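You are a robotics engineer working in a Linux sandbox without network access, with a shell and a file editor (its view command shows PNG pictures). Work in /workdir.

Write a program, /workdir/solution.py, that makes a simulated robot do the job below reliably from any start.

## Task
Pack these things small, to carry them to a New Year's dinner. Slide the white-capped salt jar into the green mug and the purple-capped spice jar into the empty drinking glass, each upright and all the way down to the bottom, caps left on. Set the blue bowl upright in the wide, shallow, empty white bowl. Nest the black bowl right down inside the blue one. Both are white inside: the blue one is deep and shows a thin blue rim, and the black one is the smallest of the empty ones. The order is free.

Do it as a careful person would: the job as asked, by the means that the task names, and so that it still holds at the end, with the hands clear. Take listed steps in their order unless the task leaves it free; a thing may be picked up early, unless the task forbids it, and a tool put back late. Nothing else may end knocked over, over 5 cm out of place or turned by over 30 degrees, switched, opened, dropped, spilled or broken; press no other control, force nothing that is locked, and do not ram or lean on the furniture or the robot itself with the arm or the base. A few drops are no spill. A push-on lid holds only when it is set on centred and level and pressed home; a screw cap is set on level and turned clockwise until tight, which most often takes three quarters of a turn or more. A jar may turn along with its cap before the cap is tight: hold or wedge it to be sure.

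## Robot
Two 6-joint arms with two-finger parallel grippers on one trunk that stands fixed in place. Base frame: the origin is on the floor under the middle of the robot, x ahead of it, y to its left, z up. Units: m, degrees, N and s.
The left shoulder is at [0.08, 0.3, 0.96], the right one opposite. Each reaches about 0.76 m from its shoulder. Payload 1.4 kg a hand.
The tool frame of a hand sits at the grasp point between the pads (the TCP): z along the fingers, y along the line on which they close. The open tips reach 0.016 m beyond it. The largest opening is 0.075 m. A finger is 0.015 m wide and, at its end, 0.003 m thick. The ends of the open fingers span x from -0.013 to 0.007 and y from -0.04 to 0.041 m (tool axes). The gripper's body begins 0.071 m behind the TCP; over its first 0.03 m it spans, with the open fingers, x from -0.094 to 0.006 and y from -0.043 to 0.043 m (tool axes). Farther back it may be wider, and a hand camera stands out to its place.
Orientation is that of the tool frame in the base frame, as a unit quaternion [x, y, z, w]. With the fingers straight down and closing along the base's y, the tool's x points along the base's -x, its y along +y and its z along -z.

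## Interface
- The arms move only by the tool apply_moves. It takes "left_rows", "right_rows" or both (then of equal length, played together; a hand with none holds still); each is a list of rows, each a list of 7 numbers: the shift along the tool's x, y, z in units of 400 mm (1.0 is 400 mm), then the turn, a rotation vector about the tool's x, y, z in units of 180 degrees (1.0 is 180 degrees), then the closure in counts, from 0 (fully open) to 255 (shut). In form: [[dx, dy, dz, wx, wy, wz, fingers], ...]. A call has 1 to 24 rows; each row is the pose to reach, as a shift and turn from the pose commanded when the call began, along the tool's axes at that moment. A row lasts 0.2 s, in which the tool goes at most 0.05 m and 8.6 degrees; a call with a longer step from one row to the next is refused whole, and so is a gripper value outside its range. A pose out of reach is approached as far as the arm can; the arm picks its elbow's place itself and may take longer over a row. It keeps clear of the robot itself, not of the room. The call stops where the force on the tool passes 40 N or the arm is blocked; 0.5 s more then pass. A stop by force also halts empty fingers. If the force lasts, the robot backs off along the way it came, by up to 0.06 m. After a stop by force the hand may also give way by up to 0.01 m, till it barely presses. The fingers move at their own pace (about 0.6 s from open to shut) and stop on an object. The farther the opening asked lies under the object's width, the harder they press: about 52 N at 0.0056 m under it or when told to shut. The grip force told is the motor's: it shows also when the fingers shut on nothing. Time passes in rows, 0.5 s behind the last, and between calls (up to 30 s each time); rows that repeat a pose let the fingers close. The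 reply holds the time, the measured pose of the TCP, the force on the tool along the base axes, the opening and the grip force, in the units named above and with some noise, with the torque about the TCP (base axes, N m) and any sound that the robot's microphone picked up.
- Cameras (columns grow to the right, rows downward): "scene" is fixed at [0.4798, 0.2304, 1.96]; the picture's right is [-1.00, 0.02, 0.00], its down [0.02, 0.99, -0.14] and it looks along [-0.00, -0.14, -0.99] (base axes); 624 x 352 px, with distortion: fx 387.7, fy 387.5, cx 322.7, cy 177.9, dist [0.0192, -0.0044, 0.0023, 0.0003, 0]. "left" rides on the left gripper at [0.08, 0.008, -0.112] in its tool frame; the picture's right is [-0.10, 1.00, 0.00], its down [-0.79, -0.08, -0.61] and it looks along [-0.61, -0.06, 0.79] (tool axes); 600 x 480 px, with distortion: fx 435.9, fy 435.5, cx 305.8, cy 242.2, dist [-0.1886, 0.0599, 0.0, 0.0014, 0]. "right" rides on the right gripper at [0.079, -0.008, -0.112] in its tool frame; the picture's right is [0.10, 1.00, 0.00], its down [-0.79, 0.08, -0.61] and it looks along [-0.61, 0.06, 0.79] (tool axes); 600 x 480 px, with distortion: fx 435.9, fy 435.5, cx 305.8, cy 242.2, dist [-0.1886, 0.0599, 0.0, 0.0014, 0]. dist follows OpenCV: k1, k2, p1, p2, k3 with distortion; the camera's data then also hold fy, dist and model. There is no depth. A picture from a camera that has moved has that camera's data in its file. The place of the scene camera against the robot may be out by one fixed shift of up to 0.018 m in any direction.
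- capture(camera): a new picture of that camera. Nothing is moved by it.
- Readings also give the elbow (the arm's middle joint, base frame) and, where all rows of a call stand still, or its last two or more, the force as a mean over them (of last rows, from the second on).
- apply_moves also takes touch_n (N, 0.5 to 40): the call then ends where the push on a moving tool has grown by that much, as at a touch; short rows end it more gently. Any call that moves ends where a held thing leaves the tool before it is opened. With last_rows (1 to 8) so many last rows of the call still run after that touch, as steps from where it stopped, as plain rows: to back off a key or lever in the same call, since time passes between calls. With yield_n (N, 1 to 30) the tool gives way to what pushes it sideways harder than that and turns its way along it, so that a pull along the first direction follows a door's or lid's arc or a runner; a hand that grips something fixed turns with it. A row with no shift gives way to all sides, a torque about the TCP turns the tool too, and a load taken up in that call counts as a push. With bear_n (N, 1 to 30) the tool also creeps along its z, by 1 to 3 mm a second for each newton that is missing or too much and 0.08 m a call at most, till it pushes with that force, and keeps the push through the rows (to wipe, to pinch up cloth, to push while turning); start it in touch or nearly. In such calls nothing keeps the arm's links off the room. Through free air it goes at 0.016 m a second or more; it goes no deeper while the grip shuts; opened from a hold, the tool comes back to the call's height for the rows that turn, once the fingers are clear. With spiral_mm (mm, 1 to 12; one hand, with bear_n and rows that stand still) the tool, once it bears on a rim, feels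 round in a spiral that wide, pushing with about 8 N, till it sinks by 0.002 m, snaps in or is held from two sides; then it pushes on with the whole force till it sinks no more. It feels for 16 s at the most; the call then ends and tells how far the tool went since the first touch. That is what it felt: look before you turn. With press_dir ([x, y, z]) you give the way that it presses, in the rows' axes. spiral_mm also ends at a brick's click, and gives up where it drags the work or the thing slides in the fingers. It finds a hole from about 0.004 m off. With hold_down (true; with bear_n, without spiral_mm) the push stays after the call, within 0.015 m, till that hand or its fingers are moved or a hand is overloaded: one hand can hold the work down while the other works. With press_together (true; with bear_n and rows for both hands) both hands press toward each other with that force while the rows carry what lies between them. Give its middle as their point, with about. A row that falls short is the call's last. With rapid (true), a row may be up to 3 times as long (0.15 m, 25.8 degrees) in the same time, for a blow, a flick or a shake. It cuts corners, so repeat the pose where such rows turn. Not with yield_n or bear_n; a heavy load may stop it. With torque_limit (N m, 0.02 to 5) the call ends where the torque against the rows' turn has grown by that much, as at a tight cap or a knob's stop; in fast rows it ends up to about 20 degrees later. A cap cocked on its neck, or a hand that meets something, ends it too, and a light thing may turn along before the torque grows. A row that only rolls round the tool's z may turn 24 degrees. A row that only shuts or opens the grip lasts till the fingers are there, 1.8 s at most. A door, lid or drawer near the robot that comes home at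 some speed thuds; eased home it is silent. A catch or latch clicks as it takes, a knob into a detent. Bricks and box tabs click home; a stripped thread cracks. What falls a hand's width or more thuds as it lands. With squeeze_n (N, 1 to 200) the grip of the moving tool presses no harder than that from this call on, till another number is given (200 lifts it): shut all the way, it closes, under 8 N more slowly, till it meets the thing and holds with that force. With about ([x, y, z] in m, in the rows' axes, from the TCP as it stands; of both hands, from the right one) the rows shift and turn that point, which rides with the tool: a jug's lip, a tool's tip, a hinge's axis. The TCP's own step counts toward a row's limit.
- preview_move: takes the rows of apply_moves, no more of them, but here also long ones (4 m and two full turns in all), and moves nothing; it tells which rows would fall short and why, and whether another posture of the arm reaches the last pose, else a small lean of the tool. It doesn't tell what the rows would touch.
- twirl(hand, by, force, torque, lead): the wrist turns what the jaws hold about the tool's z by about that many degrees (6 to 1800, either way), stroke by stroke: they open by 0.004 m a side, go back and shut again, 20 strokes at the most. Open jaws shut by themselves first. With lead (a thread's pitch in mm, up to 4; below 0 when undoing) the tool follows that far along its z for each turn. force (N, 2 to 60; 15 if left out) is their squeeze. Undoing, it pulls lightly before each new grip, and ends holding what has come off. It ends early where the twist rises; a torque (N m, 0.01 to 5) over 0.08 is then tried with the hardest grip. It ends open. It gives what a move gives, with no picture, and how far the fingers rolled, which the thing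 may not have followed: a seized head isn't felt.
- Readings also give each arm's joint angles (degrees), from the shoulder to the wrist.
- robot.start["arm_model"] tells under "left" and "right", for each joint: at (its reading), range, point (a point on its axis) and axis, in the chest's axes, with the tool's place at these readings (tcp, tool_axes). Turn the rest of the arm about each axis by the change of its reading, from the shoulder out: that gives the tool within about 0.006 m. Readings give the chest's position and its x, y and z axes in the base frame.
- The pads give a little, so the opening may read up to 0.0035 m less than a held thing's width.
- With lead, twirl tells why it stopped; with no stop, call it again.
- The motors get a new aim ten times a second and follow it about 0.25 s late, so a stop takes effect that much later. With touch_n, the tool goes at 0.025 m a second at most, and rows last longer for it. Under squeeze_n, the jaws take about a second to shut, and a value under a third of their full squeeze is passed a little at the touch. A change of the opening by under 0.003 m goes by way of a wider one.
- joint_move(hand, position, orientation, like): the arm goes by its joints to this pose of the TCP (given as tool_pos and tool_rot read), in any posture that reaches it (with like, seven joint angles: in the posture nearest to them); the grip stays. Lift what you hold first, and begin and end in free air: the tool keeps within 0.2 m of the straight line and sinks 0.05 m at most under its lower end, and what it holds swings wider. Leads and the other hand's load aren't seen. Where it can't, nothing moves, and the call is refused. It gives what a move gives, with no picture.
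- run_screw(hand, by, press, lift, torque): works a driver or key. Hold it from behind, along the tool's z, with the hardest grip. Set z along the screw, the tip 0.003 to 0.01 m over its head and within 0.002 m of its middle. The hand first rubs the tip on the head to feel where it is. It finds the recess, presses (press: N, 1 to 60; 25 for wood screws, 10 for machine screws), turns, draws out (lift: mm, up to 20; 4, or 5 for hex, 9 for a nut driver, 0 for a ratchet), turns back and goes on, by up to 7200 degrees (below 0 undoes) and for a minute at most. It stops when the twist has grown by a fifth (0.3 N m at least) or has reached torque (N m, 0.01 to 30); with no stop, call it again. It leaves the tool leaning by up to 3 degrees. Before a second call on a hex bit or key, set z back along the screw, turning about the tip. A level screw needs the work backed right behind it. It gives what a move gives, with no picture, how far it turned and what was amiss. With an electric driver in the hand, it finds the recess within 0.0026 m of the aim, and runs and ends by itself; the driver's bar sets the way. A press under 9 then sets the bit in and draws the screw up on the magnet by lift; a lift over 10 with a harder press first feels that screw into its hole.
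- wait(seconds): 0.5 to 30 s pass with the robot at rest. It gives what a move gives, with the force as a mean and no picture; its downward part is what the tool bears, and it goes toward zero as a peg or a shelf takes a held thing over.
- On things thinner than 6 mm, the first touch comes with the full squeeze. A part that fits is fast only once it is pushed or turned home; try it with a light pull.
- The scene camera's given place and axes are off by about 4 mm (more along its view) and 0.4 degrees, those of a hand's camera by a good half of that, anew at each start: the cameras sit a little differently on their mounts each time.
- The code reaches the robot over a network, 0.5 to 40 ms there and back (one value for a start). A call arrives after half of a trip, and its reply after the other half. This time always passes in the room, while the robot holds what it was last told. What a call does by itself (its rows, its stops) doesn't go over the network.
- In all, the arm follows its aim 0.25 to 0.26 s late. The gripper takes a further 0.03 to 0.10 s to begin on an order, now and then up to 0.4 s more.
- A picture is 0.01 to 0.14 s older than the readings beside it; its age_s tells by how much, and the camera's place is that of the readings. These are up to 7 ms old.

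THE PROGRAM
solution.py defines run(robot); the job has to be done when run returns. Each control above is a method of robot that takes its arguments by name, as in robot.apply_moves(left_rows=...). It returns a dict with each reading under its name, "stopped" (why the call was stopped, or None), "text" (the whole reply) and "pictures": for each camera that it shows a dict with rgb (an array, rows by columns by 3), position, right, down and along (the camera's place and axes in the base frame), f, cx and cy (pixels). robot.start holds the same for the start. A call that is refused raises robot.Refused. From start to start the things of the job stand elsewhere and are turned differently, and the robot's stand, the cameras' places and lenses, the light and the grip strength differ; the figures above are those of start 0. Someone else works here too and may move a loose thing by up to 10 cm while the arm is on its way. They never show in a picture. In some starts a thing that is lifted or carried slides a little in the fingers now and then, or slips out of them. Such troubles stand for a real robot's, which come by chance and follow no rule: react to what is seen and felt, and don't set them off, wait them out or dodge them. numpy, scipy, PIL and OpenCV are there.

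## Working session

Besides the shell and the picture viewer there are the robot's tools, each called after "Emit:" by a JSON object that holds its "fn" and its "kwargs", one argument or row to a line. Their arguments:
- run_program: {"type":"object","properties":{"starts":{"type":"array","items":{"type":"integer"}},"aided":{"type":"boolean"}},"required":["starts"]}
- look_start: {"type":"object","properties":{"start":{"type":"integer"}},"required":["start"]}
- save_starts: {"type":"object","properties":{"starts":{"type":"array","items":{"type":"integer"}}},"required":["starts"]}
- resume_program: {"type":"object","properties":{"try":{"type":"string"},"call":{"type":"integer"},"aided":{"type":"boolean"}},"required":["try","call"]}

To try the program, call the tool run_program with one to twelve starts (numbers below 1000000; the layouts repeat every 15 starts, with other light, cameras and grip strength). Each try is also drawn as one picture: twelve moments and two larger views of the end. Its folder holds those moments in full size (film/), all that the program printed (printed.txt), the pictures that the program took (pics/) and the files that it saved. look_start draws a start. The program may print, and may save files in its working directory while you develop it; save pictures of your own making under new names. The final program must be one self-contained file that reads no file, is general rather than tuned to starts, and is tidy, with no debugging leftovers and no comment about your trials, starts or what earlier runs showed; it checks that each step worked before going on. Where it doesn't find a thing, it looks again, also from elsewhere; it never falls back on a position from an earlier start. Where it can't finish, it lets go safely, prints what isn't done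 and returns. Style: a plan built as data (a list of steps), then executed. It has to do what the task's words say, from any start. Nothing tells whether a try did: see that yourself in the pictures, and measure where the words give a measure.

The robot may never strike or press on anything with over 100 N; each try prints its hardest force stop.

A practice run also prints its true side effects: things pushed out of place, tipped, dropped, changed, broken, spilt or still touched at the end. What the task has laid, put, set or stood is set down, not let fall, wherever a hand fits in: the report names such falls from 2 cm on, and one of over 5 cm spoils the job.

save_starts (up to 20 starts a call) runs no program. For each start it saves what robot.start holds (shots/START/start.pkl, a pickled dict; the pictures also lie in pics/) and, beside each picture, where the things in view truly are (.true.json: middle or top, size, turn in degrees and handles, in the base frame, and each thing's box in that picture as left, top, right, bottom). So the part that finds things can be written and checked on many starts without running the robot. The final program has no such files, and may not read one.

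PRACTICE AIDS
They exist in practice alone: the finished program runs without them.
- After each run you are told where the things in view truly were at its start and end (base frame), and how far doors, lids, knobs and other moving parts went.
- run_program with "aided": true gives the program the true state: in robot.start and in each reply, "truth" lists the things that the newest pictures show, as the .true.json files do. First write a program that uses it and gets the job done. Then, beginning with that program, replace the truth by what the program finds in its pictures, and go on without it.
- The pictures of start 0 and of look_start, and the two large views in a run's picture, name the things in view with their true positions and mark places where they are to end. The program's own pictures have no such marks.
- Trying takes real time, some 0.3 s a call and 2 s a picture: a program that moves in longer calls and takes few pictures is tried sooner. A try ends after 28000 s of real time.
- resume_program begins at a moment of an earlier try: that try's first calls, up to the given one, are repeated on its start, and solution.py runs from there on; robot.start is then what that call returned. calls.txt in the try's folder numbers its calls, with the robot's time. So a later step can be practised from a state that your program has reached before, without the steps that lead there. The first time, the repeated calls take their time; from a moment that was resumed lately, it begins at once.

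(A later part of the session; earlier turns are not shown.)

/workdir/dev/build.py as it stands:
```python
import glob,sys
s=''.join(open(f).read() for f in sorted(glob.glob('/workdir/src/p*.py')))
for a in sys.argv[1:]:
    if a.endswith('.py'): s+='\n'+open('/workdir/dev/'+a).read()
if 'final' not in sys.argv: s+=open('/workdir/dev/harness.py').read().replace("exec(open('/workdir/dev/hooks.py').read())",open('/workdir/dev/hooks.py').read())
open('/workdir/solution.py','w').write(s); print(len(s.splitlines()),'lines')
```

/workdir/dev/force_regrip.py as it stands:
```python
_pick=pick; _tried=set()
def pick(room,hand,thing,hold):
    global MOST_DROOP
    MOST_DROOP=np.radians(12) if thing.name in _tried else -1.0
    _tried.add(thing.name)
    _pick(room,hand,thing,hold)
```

```bash
cd /workdir && for r in 035_start176 035_start48; do echo == $r; grep -n -B12 -A8 "isn't at its place" runs/$r/debug.txt | cut -c1-200 | grep -v "^[0-9]*-  #"; done
```

```text
== 035_start176
387-MOVE black ('left', 'merit', 25, 'pitch', 9, 'blue', array([0.49, 0.19, 0.94]), array([0., 0., 1.]))
388-== pick 
390-LOOK   hand [-1.4 -0.4 -1.9] blue[ 3.6 -3.6  1.4] black[ 3.8 -2.3  0.9]
391-       whi81/108 blu96/137 bla67/99 sal26/26 spi48/48 mug36/45 gla47/48 pep26/26 || bla103/122 spi54/93 gla51/71
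393-    settled [1.8 1.8 1.7] [-0.2 -0.4  0.2] sag [-0.5 -0.5  1.2 -0.8  0.8 -0.3]
394-LOOK  UNSEEN {'black'} hand [-1.   0.2  0.3] blue[ 3.5 -3.6  1.4] black[-24.3  56.6   0.9]
395-       whi74/92 blu98/137 bla3/83 sal26/26 spi47/48 mug36/45 gla44/48 pep26/26 || whi20/21 bla5/94 spi50/120 gla58/94
396-EXAMINED black[-0.5  9.5  0.4]
397-   foot black  (array([506.4, 429.5, 914.4]), 'tilt', 0.2, 'in', None, ['30/67', '117/120'])
398:== TROUBLE the black bowl isn't at its place
404-LOOK  UNSEEN {'black'} blue[ 3.8 -3.3  1.4] black[-2.5 12.5  0.4]
405-       whi80/107 blu96/137 bla8/93 sal26/26 spi48/48 mug37/45 gla44/48 pep26/26
406-== seek black
== 035_start48
535-MOVE salt ('right', 'merit', 12, 'pitch', 57, None, array([ 0.45, -0.34,  0.91]), array([0., 0., 1.]))
536-== pick 
538-LOOK   hand [-0.1  1.3 -1.3] salt[-0.3 -2.5  0.1] mug[ 2.5 -2.9 -0. ]
539-       whi43/74 blu38/99 bla75/77 sal21/24 spi38/46 mug28/46 gla23/48 pep27/27 || sal17/74 pep18/42
541-    settled [-2.1 -2.1 -2.6] [-0.5  0.6 -0.3] sag [ 0.2 -0.6  0.2 -1.6 -0.2 -0.5]
542-LOOK  UNSEEN {'salt'} hand [ 0.2 -3.1  2.5] salt[-0.5 -3.1 -0.1] mug[ 2.6 -3.1 -0.2]
543-       whi41/74 blu37/99 bla75/77 spi38/46 mug27/46 gla22/48 pep27/27 || sal7/87 mug76/105 pep19/55
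544-EXAMINED salt[-6.2 -5.4 -1.2]
545-   foot salt  (array([ 658.8, -195.4,  912.8]), 'tilt', 0.0, 'in', None, ['0/0', '62/87'])
546:== TROUBLE the salt jar isn't at its place
552-LOOK  UNSEEN {'salt'} salt[-6.2 -5.4 -1.2] mug[ 2.4 -2.7 -0.2]
553-       whi43/76 blu36/99 bla77/77 sal14/28 spi38/46 mug28/46 gla21/48 pep27/27
554-== seek salt
```

```bash
cd /workdir && sed -n 554,600p runs/035_start48/debug.txt | cut -c1-200 | grep -v "^  #"; ls runs/035_start48/look*h.jpg | tail -22 | head -8; sed -n 1,45p runs/035_start48/debug.txt | grep -v "^  #" | cut -c1-200
```

```text
== seek salt
LOOK  UNSEEN {'salt'} hand [1.3 0.9 1.1] salt[-6.2 -5.4 -1.2] mug[ 2.7 -3.8 -0.3]
       whi44/73 blu38/99 bla77/77 sal14/28 spi38/46 mug27/46 gla22/48 pep27/27 || whi15/35 blu16/16 sal61/104 mug134/153 pep5/18
EXAMINED salt[-6.2 -5.4 -1.2]
   foot salt UNSEEN (array([ 658.8, -195.4,  912.8]), 'tilt', 0.0, 'in', None, ['13/28', '28/104'])
LOOK  UNSEEN {'salt'} hand [0.5 1.  0.2] salt[-6.2 -5.4 -1.2] mug[ 2.9 -3.3 -0. ]
       whi15/29 blu7/20 sal14/28 spi40/46 mug29/46 gla23/48 pep27/27 || sal12/102 mug42/59 pep11/26
EXAMINED salt[ 0.5 -4.7  2. ]
   foot salt  (array([ 665.5, -194.8,  916. ]), 'tilt', 0.0, 'in', None, ['28/28', '86/100'])
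MOVE salt ('right', 'merit', 12, 'pitch', 57, None, array([ 0.45, -0.34,  0.91]), array([0., 0., 1.]))
== pick 
LOOK   hand [0.1 0.6 1.8] salt[ 1.8 -5.1  2.8] mug[ 2.6 -2.9 -0. ]
       whi44/76 blu39/99 bla76/77 sal21/24 spi38/46 mug28/46 gla22/48 pep27/27 || sal22/103 pep43/43
    settled [-0.3 -1.8 -3.6] [-0.4  0.6 -0.2] sag [ 0.3 -0.2 -0.4 -1.6 -0.2 -0.5]
LOOK   hand [ 1.8  0.5 -0.3] salt[-3.7 -4.1  1. ] mug[ 2.7 -3.2  0.8]
       whi41/74 blu39/99 bla75/77 spi39/46 mug28/46 gla22/48 pep27/27 || sal45/87 mug88/106 pep33/56
       miss [-2.6 -1.9  8.1] [ 0.1 -0.5 -0.2] sag [ 0.3 -1.3  0.  -1.6 -0.2 -0.5]
       miss [-0.8  0.4 -4.3] [-0.1  0.7  0. ] sag [ 0.3 -1.3  0.  -1.2 -0.3 -0.5]
       miss [ 0.1 -0.2 -2.3] [-0.   0.3  0. ] sag [ 0.3 -1.1  0.  -1.  -0.3 -0.5]
    settled [ 0.1 -0.2 -2.3] [-0.   0.3  0. ] sag [ 0.3 -1.1  0.  -1.  -0.3 -0.5]
LOOK   hand [-0.1  0.6  0.2] salt[-1.8 -2.9  0.2] mug[ 1.6 -3.2  1.3]
       whi41/74 blu37/99 bla75/77 spi42/46 mug28/46 gla20/48 pep27/27 || sal53/90 mug95/115 pep36/54
       miss [ 1.2  0.9 -0.9] [ 0.  -0.3  0.1] sag [ 0.3 -1.1  0.4 -1.7 -0.3 -0.5]
       miss [ 0.8 -1.   0.3] [ 0.   0.2 -0. ] sag [ 0.3 -1.1  0.3 -1.7 -0.3 -0.5]
LOOK   hand [0.9 0.5 0.1] salt[-0.9 -2.1  0.3] mug[ 1.2 -3.5  1.3]
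       whi41/74 blu38/99 bla76/77 spi38/46 mug27/46 gla21/48 pep27/27 || sal33/45 mug69/82
       miss [ 0.3  0.2 -0.6] [-0.1  0.4 -0. ] sag [ 0.3 -0.6  0.1 -1.5 -0.3 -0.5]
    settled [ 0.3  0.2 -0.6] [-0.1  0.4 -0. ] sag [ 0.3 -0.6  0.1 -1.5 -0.3 -0.5]
runs/035_start48/look338h.jpg
runs/035_start48/look344h.jpg
runs/035_start48/look347h.jpg
runs/035_start48/look358h.jpg
runs/035_start48/look365h.jpg
runs/035_start48/look371h.jpg
runs/035_start48/look374h.jpg
runs/035_start48/look379h.jpg
       miss [1.  0.6 0.9] [-0.  -0.3  0.2] sag [ 0.   0.  -0.2  0.   0.  -0. ]
       miss [0.8 0.2 0.8] [-0.1 -0.6  0.1] sag [ 0.  0.  0.  0.  0. -0.]
found white[ 0.  -2.1  0.6] blue[-2.6 -5.7  0.5] black[ 2.5 -1.   0. ] salt[-0.7 -5.3  0. ] spice[ 1.  -3.4 -0. ] mug[ 2.8 -3.9  0.5] glass[ 3.2 -1.4 -0. ]
missing set() edge 0.3984298050314936
calibrated white[ 0.8 -1.4  1.3] blue[-1.2 -2.5  0.9] black[ 1.4 -1.6  0.2] salt[ 0.4 -3.8 -0.6] spice[ 3.  -1.9 -0.3] mug[ 2.4 -3.5  0.5] glass[ 2.8 -1.8 -0.3]
left joints [-0.62  0.33 -0.2   1.03  1.14  2.2 ] base [ 4.2  -1.33 -1.01] tip [-0.96 -0.08 -0.8 ] [ 0.21 -0.15  0.03] mount [  78.29    6.95 -113.43]
right joints [-0.7   1.1  -1.32  1.28  0.43  2.67] base [-4.16 -0.72  0.15] tip [-0.35  0.8   0.21] [-0.31 -0.21  0.03] mount [  81.18   -7.8  -111.91]
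  l [0.04 0.67 0.04] [-0.38 -0.16  0.23] whi72/72 bla151/200 spi31/48 mug61/67 gla101/112
  l [ 0.09  0.3  -0.21] [-0.03 -0.12 -0.1 ] whi87/95 blu24/30 sal62/65 mug62/72 pep12/26
```

```bash
cd /workdir && python3 - <<'E'
import cv2,numpy as np
d='runs/035_start48/'
ims=[cv2.imread(d+f'look{n}h.jpg') for n in(344,347,358,365,371,374)]
cv2.imwrite('view/m.png',np.vstack([np.hstack(ims[:3]),np.hstack(ims[3:])]))
E
```

```text
(no output)
```

View /workdir/view/m.png

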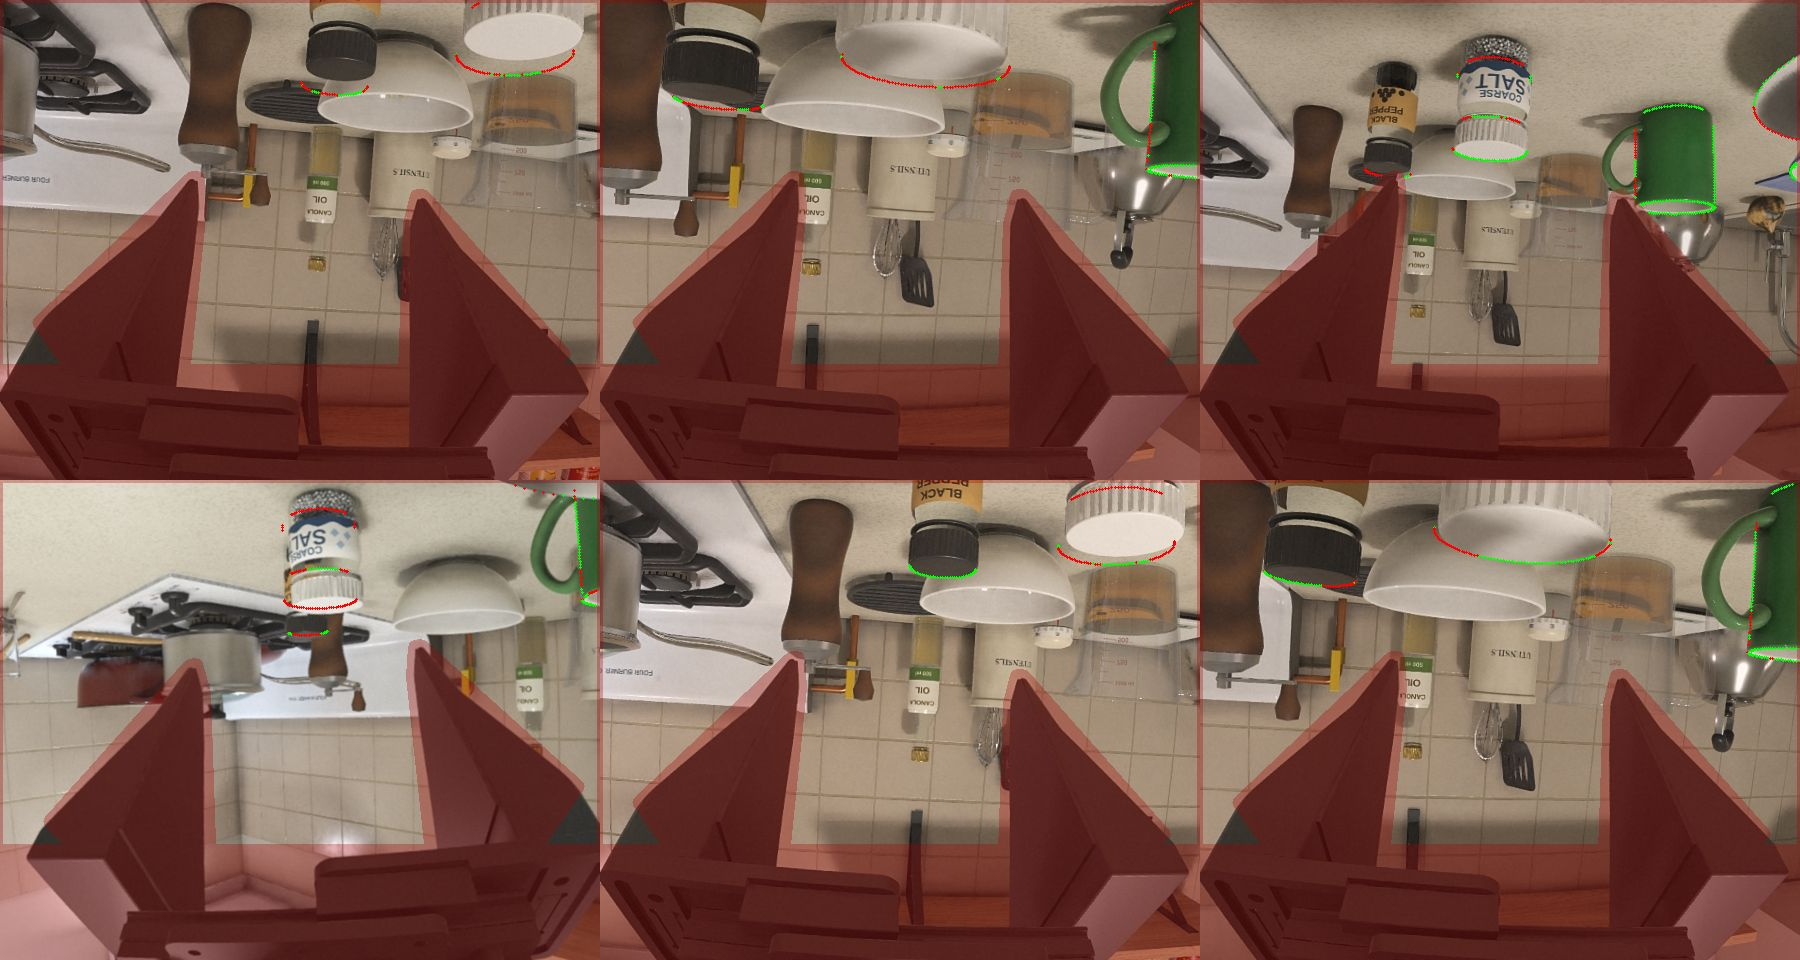

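```bash
cd /workdir && python3 dev/build.py final && cp solution.py dev/final_v2.py && python3 -m py_compile solution.py && awk 'length>118' solution.py | wc -l && (python3 -m pyflakes solution.py 2>&1 | head) ; grep -n -i -E "start [0-9]|trial|tries|debug|todo|truth|open\(" solution.py; sed -n 1,330p src/p2_vision.py
```

```text
2011 lines
0
python3.13: No module named pyflakes
631:        tries = chance.multivariate_normal(middle, cloud, 1500)
632:        twists = tries * slack
634:        order = np.argsort(0.004 * dot(tries, tries) - score(poses, blur))
635:        middle, cloud = tries[order[:8]].mean(0), 1.5 * np.cov(tries[order[:30]].T)


# ------------------------------------------------------------------ things

# A cue is a colour mix that is higher on one side of an edge, or along a thin line.
Cue = namedtuple("Cue", "mix line strong")
WHITE = Cue((0.15, 0.15, 0.7), False, 0.08)
DARK = Cue((-0.33, -0.33, -0.33), False, 0.12)
GREEN = Cue((-0.5, 1.0, -0.5), False, 0.06)
PURPLE = Cue((0.5, -1.0, 0.5), False, 0.05)
BLUE = Cue((-1.0, 0.0, 1.0), False, 0.08)
BRIGHT_LINE = Cue((0.5, 0.0, 0.5), True, 0.03)
DARK_LINE = Cue((-0.33, -0.33, -0.33), True, 0.03)

# A ring is a circle round a thing's axis. Its part is "rim" (all round, seen from above, with the
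# cue inside), "far" (where it is the outline, likewise), "lip" (the near half, with the cue outside),
# "band" (on the near wall, with the cue above) or "hem" (likewise, with the cue below).
Ring = namedtuple("Ring", "cue radius height part")
# Flanks are the two side outlines of a cylinder.
Flanks = namedtuple("Flanks", "cue radius low high")
# The outline is a list of (radius, height). Floor is the height at which a thing rests inside, or
# None for a closed one. It is searched for by its mark, which has to reach score, and the brightness
# inside the mark, against that around it, has to lie in the range shade. Its edges serve for fits.
Shape = namedtuple("Shape", "label outline floor mark score shade edges")

WHITE_RIM = Ring(WHITE, .115, .044, "rim")
BLUE_RIM = Ring(WHITE, .094, .085, "rim")
BLACK_RIM = Ring(WHITE, .073, .068, "rim")
GLASS_RIM = Ring(DARK_LINE, .0388, .091, "rim")
SALT_CAP = Ring(WHITE, .0264, .083, "far")
SPICE_CAP = Ring(PURPLE, .0188, .0885, "far")
PEPPER_CAP = Ring(DARK, .0188, .0885, "far")

SHAPES = {
    "white": Shape("white bowl", [(.055, 0), (.085, .036), (.115, .041), (.115, .045)], .009,
                   WHITE_RIM, .55, (.9, 2), [WHITE_RIM]),
    "blue": Shape("blue bowl", [(.034, 0), (.043, .01), (.074, .05), (.095, .085)], .018,
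                  BLUE_RIM, .45, (.78, 2), [BLUE_RIM, Ring(BLUE, .0925, .0845, "lip")]),
    "black": Shape("black bowl", [(.034, 0), (.043, .01), (.063, .03), (.072, .05), (.075, .068)], .01,
                   BLACK_RIM, .43, (.85, 2), [BLACK_RIM, Ring(DARK, .073, .068, "lip")]),
    "mug": Shape("green mug", [(.0395, 0), (.0395, .095)], .007,
                 Ring(BRIGHT_LINE, .0375, .095, "rim"), .12, (.2, 1.5),
                 [Ring(WHITE, .0392, .095, "far"), Ring(GREEN, .0375, .0945, "lip"),
                  Flanks(GREEN, .039, .012, .09), Ring(GREEN, .038, .002, "band")]),
    "glass": Shape("drinking glass", [(.036, 0), (.04, .092)], .012, GLASS_RIM, .28, (.5, 1.18), [GLASS_RIM]),
    "salt": Shape("salt jar", [(.027, 0), (.027, .083)], None, SALT_CAP, .65, (1.0, 3),
                  [SALT_CAP, Ring(WHITE, .0264, .0667, "band"),
                   Flanks(BLUE, .027, .024, .028), Ring(BLUE, .027, .0235, "band")]),
    "spice": Shape("spice jar", [(.02, 0), (.02, .089)], None, SPICE_CAP, .55, (.3, 1.0),
                   [SPICE_CAP, Flanks(PURPLE, .0194, .074, .087), Ring(PURPLE, .0195, .073, "band"),
                    Flanks(PURPLE, .02, .026, .052), Ring(PURPLE, .02, .024, "band")]),
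    "pepper": Shape("pepper jar", [(.02, 0), (.02, .089)], None, PEPPER_CAP, .6, (0, .45), [PEPPER_CAP]),
    "handle": Shape("mug handle", [(.016, .02), (.016, .086)], None, None, None, None, []),
}

# Further edges that show when a jar lies on its side.
LYING_EDGES = {
    "salt": [Ring(WHITE, .0264, .083, "hem"), Flanks(WHITE, .0264, .069, .081), Ring(WHITE, .027, .053, "hem"),
             Flanks(BLUE, .027, .03, .05), Flanks(DARK, .026, .003, .018), Ring(DARK, .025, .002, "band")],
    "spice": [Ring(PURPLE, .0194, .089, "hem"), Ring(PURPLE, .02, .053, "hem"), Flanks(DARK, .019, .003, .018),
              Ring(DARK, .018, .002, "band")],
}

# Points on an edge, the edge's direction there, and the way to the side with the cue.
Samples = namedtuple("Samples", "cue points along inward")


class Thing:
    """A thing whose pose is at the middle of its foot, with z along its axis."""

    def __init__(self, name, pose):
        self.name, self.shape, self.pose = name, SHAPES[name], pose
        self.radius, self.height = self.shape.outline[-1]
        self.is_jar = self.shape.floor is None

    @classmethod
    def standing(cls, name, foot):
        return cls(name, Pose(np.array(foot, float), np.eye(3)))

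    @classmethod
    def lying(cls, name, spot, heading):
        """A jar on its side, with its middle over the spot and its cap toward the heading."""
        radius, height = SHAPES[name].outline[-1]
        return cls(name, Pose(spot + radius * UP - height / 2 * level(heading), turn_onto(UP, level(heading))))

    @property
    def foot(self):
        return self.pose.p

    @property
    def axis(self):
        return self.pose.R[:, 2]

    @property
    def top(self):
        return self.foot + self.height * self.axis

    @property
    def middle(self):
        return (self.foot + self.top) / 2

    @property
    def tilt(self):
        return np.arccos(np.clip(self.axis[2], -1, 1))

    @property
    def has_fallen(self):
        return self.tilt > np.radians(5)

    @property
    def lies(self):
        return self.is_jar and self.tilt > np.pi / 4

    def section(self, points):
        """The points as (radius, height) about the thing's axis, and the wall's radius at each."""
        local = (points - self.foot) @ self.pose.R
        radii, heights = np.array(self.shape.outline).T
        wall = np.interp(local[..., 2], heights, radii, left=0, right=0)
        return np.stack([np.hypot(local[..., 0], local[..., 1]), local[..., 2]], -1), wall

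    def distance(self, points, hollow=False):
        """How far points lie outside the thing, whose hollow counts as solid; or else from its wall."""
        spot, wall = self.section(points)
        outline = np.array(self.shape.outline)
        corners = np.vstack([[-1, outline[0, 1]], outline, [-1, outline[-1, 1]]])[:-1 if hollow else None]
        gap = np.inf
        for a, b in zip(corners, corners[1:]):
            share = np.clip((spot - a) @ (b - a) / dot(b - a, b - a), 0, 1)
            gap = np.minimum(gap, np.linalg.norm(spot - a - share[..., None] * (b - a), axis=-1))
        return gap if hollow else np.where(spot[..., 0] < wall, -gap, gap)

    def has_room_for(self, name):
        return not self.is_jar and self.radius > SHAPES[name].outline[-1][0] + 0.005

    def holds(self, other):
        """Whether the other thing's lowest point lies in this one's hollow."""
        skin = other.pose.to_base(other.skin())
        lowest = (skin[np.argmin(skin[:, 2])] + other.middle) / 2 if other.tilt > 0.3 else other.foot + 0.002 * UP
        return self.has_room_for(other.name) and self.distance(lowest) < 0

    def is_pierced_by(self, jar):
        """Whether a lying jar would reach through this thing's wall."""
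        core = np.linspace(jar.foot, jar.top, 9)[1:-1]
        return jar.lies and self.distance(core, hollow=not self.is_jar).min() < jar.radius / 2

    def hides(self, points, eye):
        """Which of the points the thing hides from the eye."""
        steps = np.minimum(np.arange(0.002, 0.2, 0.006), np.linalg.norm(eye - points, axis=-1).min())
        spot, wall = self.section(points[:, None] + steps[:, None] * unit(eye - points)[:, None])
        inside = spot[..., 0] < wall
        return inside.any(1) & (self.is_jar | (~inside & (wall > 0)).any(1))

    def skin(self):
        """Points on the outside, in the thing's own axes."""
        around = level(np.arange(16) * np.pi / 8)
        return np.vstack([radius * around + height * UP for radius, height in self.shape.outline])

    def samples(self, view):
        """The thing's edges as the view would show them."""
        eye = (view.pose.p - self.foot) @ self.pose.R
        per_metre = view.focal[0] / np.linalg.norm(eye - self.height * UP) / 2.5
        for edge in self.shape.edges + (LYING_EDGES[self.name] if self.lies else []):
            make = ring_samples if isinstance(edge, Ring) else flank_samples
            points, along, inward = make(edge, eye, per_metre)
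            points = self.pose.to_base(points)
            seen = np.ones(len(points), bool)
            for other in view.solids:
                if other.name != self.name and seen.any():
                    seen &= ~other.hides(points, view.pose.p)
            yield Samples(edge.cue, points[seen], along[seen] @ self.pose.R.T, inward[seen] @ self.pose.R.T)


def ring_samples(ring, eye, per_metre):
    count = int(np.clip(2 * np.pi * ring.radius * per_metre, 48, 150))
    outward = level(np.arange(count) * 2 * np.pi / count)
    points = ring.radius * outward + ring.height * UP
    to_eye = unit(eye - points)
    facing, above = dot(outward, to_eye), to_eye[:, 2]
    seen, inward = {
        "rim": (above > 0.04, -outward),
        "far": ((facing < 0.05) & (above > 0.05), -outward),
        "lip": (facing > 0.1, outward - UP),
        "band": (facing > 0.55, 0 * outward + UP),
        "hem": (facing > 0.55, 0 * outward - UP),
    }[ring.part]
    return points[seen], np.cross(UP, outward)[seen], inward[seen]


def flank_samples(flanks, eye, per_metre):
    away = np.hypot(*eye[:2])
    sideways = away / np.linalg.norm(eye - flanks.high * UP)
    count = int(np.clip((flanks.high - flanks.low) * per_metre * sideways, 3, 40)) if sideways > 0.55 else 0
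    aside = np.arccos(min(flanks.radius / away, 1.0))
    outward = np.repeat(level(heading_of(eye) + np.array([aside, -aside])), count, 0)
    heights = np.tile(np.linspace(flanks.low, flanks.high, count), 2)
    return flanks.radius * outward + heights[:, None] * UP, UP + 0 * outward, -outward


# ------------------------------------------------------------------ vision

def sample(image, pixels):
    """Interpolates a one-channel image at any array of pixel places."""
    places = pixels.reshape(-1, 2).astype(np.float32)
    padded = np.zeros((len(places) // 1024 + 1, 1024, 2), np.float32)
    padded.reshape(-1, 2)[:len(places)] = places
    values = cv2.remap(image, padded, None, cv2.INTER_LINEAR, borderMode=cv2.BORDER_REPLICATE)
    return values.ravel()[:len(places)].reshape(pixels.shape[:-1])


class View:
    """A picture with its camera's pose, which a fit may move away from guess.

    The picture's free part is what the robot doesn't cover; solids may hide edges in it.
    """

    def __init__(self, picture):
        self.rgb = np.asarray(picture["rgb"])
        self.focal = np.array([picture["f"], picture.get("fy", picture["f"])])
        self.centre = np.array([picture["cx"], picture["cy"]])
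        self.dist = np.array(picture.get("dist", np.zeros(5)))
        self.pose = self.guess = Pose(np.array(picture["position"], float),
                                      axes_of(picture["right"], picture["down"], picture["along"]))
        self.free = np.zeros(self.rgb.shape[:2], np.float32)
        self.free[3:-3, 3:-3] = 1
        self.solids = []

    def project(self, points):
        local = (points - self.pose.p) @ self.pose.R
        depth = np.maximum(local[..., 2], 1e-3)
        x, y = np.clip(local[..., 0] / depth, -6, 6), np.clip(local[..., 1] / depth, -6, 6)
        r2 = np.minimum(x * x + y * y, 1.5)
        k1, k2, p1, p2, k3 = self.dist
        gain = 1 + r2 * (k1 + r2 * (k2 + r2 * k3))
        bent = np.stack([x * gain + 2 * p1 * x * y + p2 * (r2 + 2 * x * x),
                         y * gain + p1 * (r2 + 2 * y * y) + 2 * p2 * x * y], -1)
        return bent * self.focal + self.centre

    def hide(self, points, margin):
        """Leaves out the part of the picture that a convex solid covers, and margin pixels more."""
        if ((points - self.pose.p) @ self.pose.R[:, 2]).min() > 0:
            hull = cv2.convexHull(self.project(points).round().astype(np.int32))
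            cv2.fillConvexPoly(self.free, hull, 0)
            cv2.polylines(self.free, [hull], True, 0, 2 * margin)

    def shows(self, pixels):
        return sample(self.free, pixels) > 0.99

    @cached_property
    def usual_colour(self):
        return np.percentile(self.rgb[self.free > 0][::7], 70, axis=0) + 1

    @lru_cache(maxsize=12)
    def channel(self, cue, blur):
        """The cue's colour mix, blurred, with the picture's usual colour taken for white."""
        mixed = cv2.transform(np.float32(self.rgb), np.array([cue.mix]) / self.usual_colour)
        return cv2.GaussianBlur(mixed, (0, 0), blur)

    def values(self, cue, points):
        """The cue's channel at these points, and nan where the picture doesn't show them."""
        pixels = self.project(points)
        return np.where(self.shows(pixels), sample(self.channel(cue, 0.8), pixels), np.nan)

    def edge_pixels(self, edge):
        """Where an edge's samples lie in the picture, and its normals toward the cue."""
        pixels = self.project(edge.points)
        along = unit(self.project(edge.points + 1e-4 * edge.along) - pixels)
        normals = along[:, ::-1] * [1, -1]
        inward = self.project(edge.points + 1e-4 * edge.inward) - pixels
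        return pixels, normals * np.sign(dot(normals, inward))[:, None]

    def response(self, cue, pixels, normals, blur):
        """How strongly the cue shows across given normals, and what speaks against it."""
        image = self.channel(cue, blur)
        across = normals * (2.0 if cue.line else 1.3) * blur
        along = across[..., ::-1] * [1, -1]
        inside, outside = sample(image, pixels + across), sample(image, pixels - across)
        against = np.abs(sample(image, pixels + along) - sample(image, pixels - along)) / cue.strong
        if cue.line:
            return (sample(image, pixels) - np.maximum(inside, outside)) / cue.strong, against / 2
        return (inside - outside) / cue.strong, against

    def edge_offsets(self, cue, pixels, normals, reach):
        """For each pixel, how far along its normal the best edge lies, and whether there is one."""
        steps = np.arange(-reach - 0.5, reach + 0.6, 0.5)
        places = pixels[:, None] + steps[:, None] * normals[:, None]
        strength, against = self.response(cue, places, normals[:, None], 0.9)
        before, middle, after = strength[:, :-2], strength[:, 1:-1], strength[:, 2:]
        peak = (middle >= before) & (middle > after) & (middle > 0.3) & (middle > 1.5 * against[:, 1:-1])
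        peak &= self.shows(places[:, 1:-1])
        merit = peak * np.sqrt(np.clip(middle, 0, 4)) * np.exp(-1.2 * (steps[1:-1] / reach)**2)
        best = np.arange(len(pixels)), merit.argmax(1)
        bend = np.minimum(before[best] - 2 * middle[best] + after[best], -1e-6)
        nudge = np.clip(0.25 * (before[best] - after[best]) / bend, -0.5, 0.5)
        return steps[1:-1][best[1]] + nudge, merit[best] > 0

    def match(self, cue, pixels, normals, blur):
        """For each row of edge pixels, how well it matches the blurred picture."""
        strength, against = self.response(cue, pixels, normals, blur)
        strength = np.maximum(strength - against, 0) * self.shows(pixels)
        return (strength / (strength + 1)).sum(-1)

    def blur_for(self, thing, length):
        """A length at the thing, in whole pixels."""
        return max(round(length * self.focal[0] / np.linalg.norm(thing.top - self.pose.p)), 1)

    def support(self, thing):
        """How many edge samples the thing has, how many the picture should show, and how many it does."""
        total = shown = found = 0
        for edge in thing.samples(self):
            pixels, normals = self.edge_pixels(edge)
            offsets, sharp = self.edge_offsets(edge.cue, pixels, normals, 3)
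            free = self.shows(pixels)
            total += len(free)
            shown += free.sum()
            found += (free & sharp & (np.abs(offsets) < 1.3)).sum()
        return Support(total, shown, found)


class Support(namedtuple("Support", "total shown found")):
    @property
    def confirms(self):
        return self.found >= max(12, 0.5 * self.shown)

    @property
    def worth(self):
        return self.found / (self.shown + 25)

    def beats(self, other):
        """Whether this is a thing's place rather than the other."""
        return self.found / max(self.total, 24) > max(0.5, other.found / max(other.shown, 1) + 0.2)
```

```bash
cd /workdir && sed -i 's/\btries\b/draws/g' src/p2_vision.py && python3 dev/build.py final && cp solution.py dev/final_v2.py && python3 -m py_compile solution.py && sed -n 622,640p solution.py && md5sum solution.py
```

```text
2011 lines

    The twist is in the anchor's axes and about as large as slack. score takes a row of poses and a
    length by which to blur the pictures, and gives up to 1 for each pose. A new pose has to beat
    the given one by margin.
    """
    chance = np.random.default_rng(0)
    relative = anchor.inverse().times(pose)
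    middle, cloud = np.zeros(6), np.eye(6)
    for blur in (0.003, 0.003, 0.002, 0.0015, 0.001, 0.0007, 0.0005):
        draws = chance.multivariate_normal(middle, cloud, 1500)
        twists = draws * slack
        poses = anchor.times(Pose(twists[:, :3], turn(twists[:, 3:]))).times(relative)
        order = np.argsort(0.004 * dot(draws, draws) - score(poses, blur))
        middle, cloud = draws[order[:8]].mean(0), 1.5 * np.cov(draws[order[:30]].T)
    before, after = score(row_of([pose, poses.at(order[0])]), 0.001)
    return (poses.at(order[0]), after) if after > before + margin else (pose, before)


def edge_score(views, thing):
099dc405f525fe26f785dffc1a29edbe  solution.py
```

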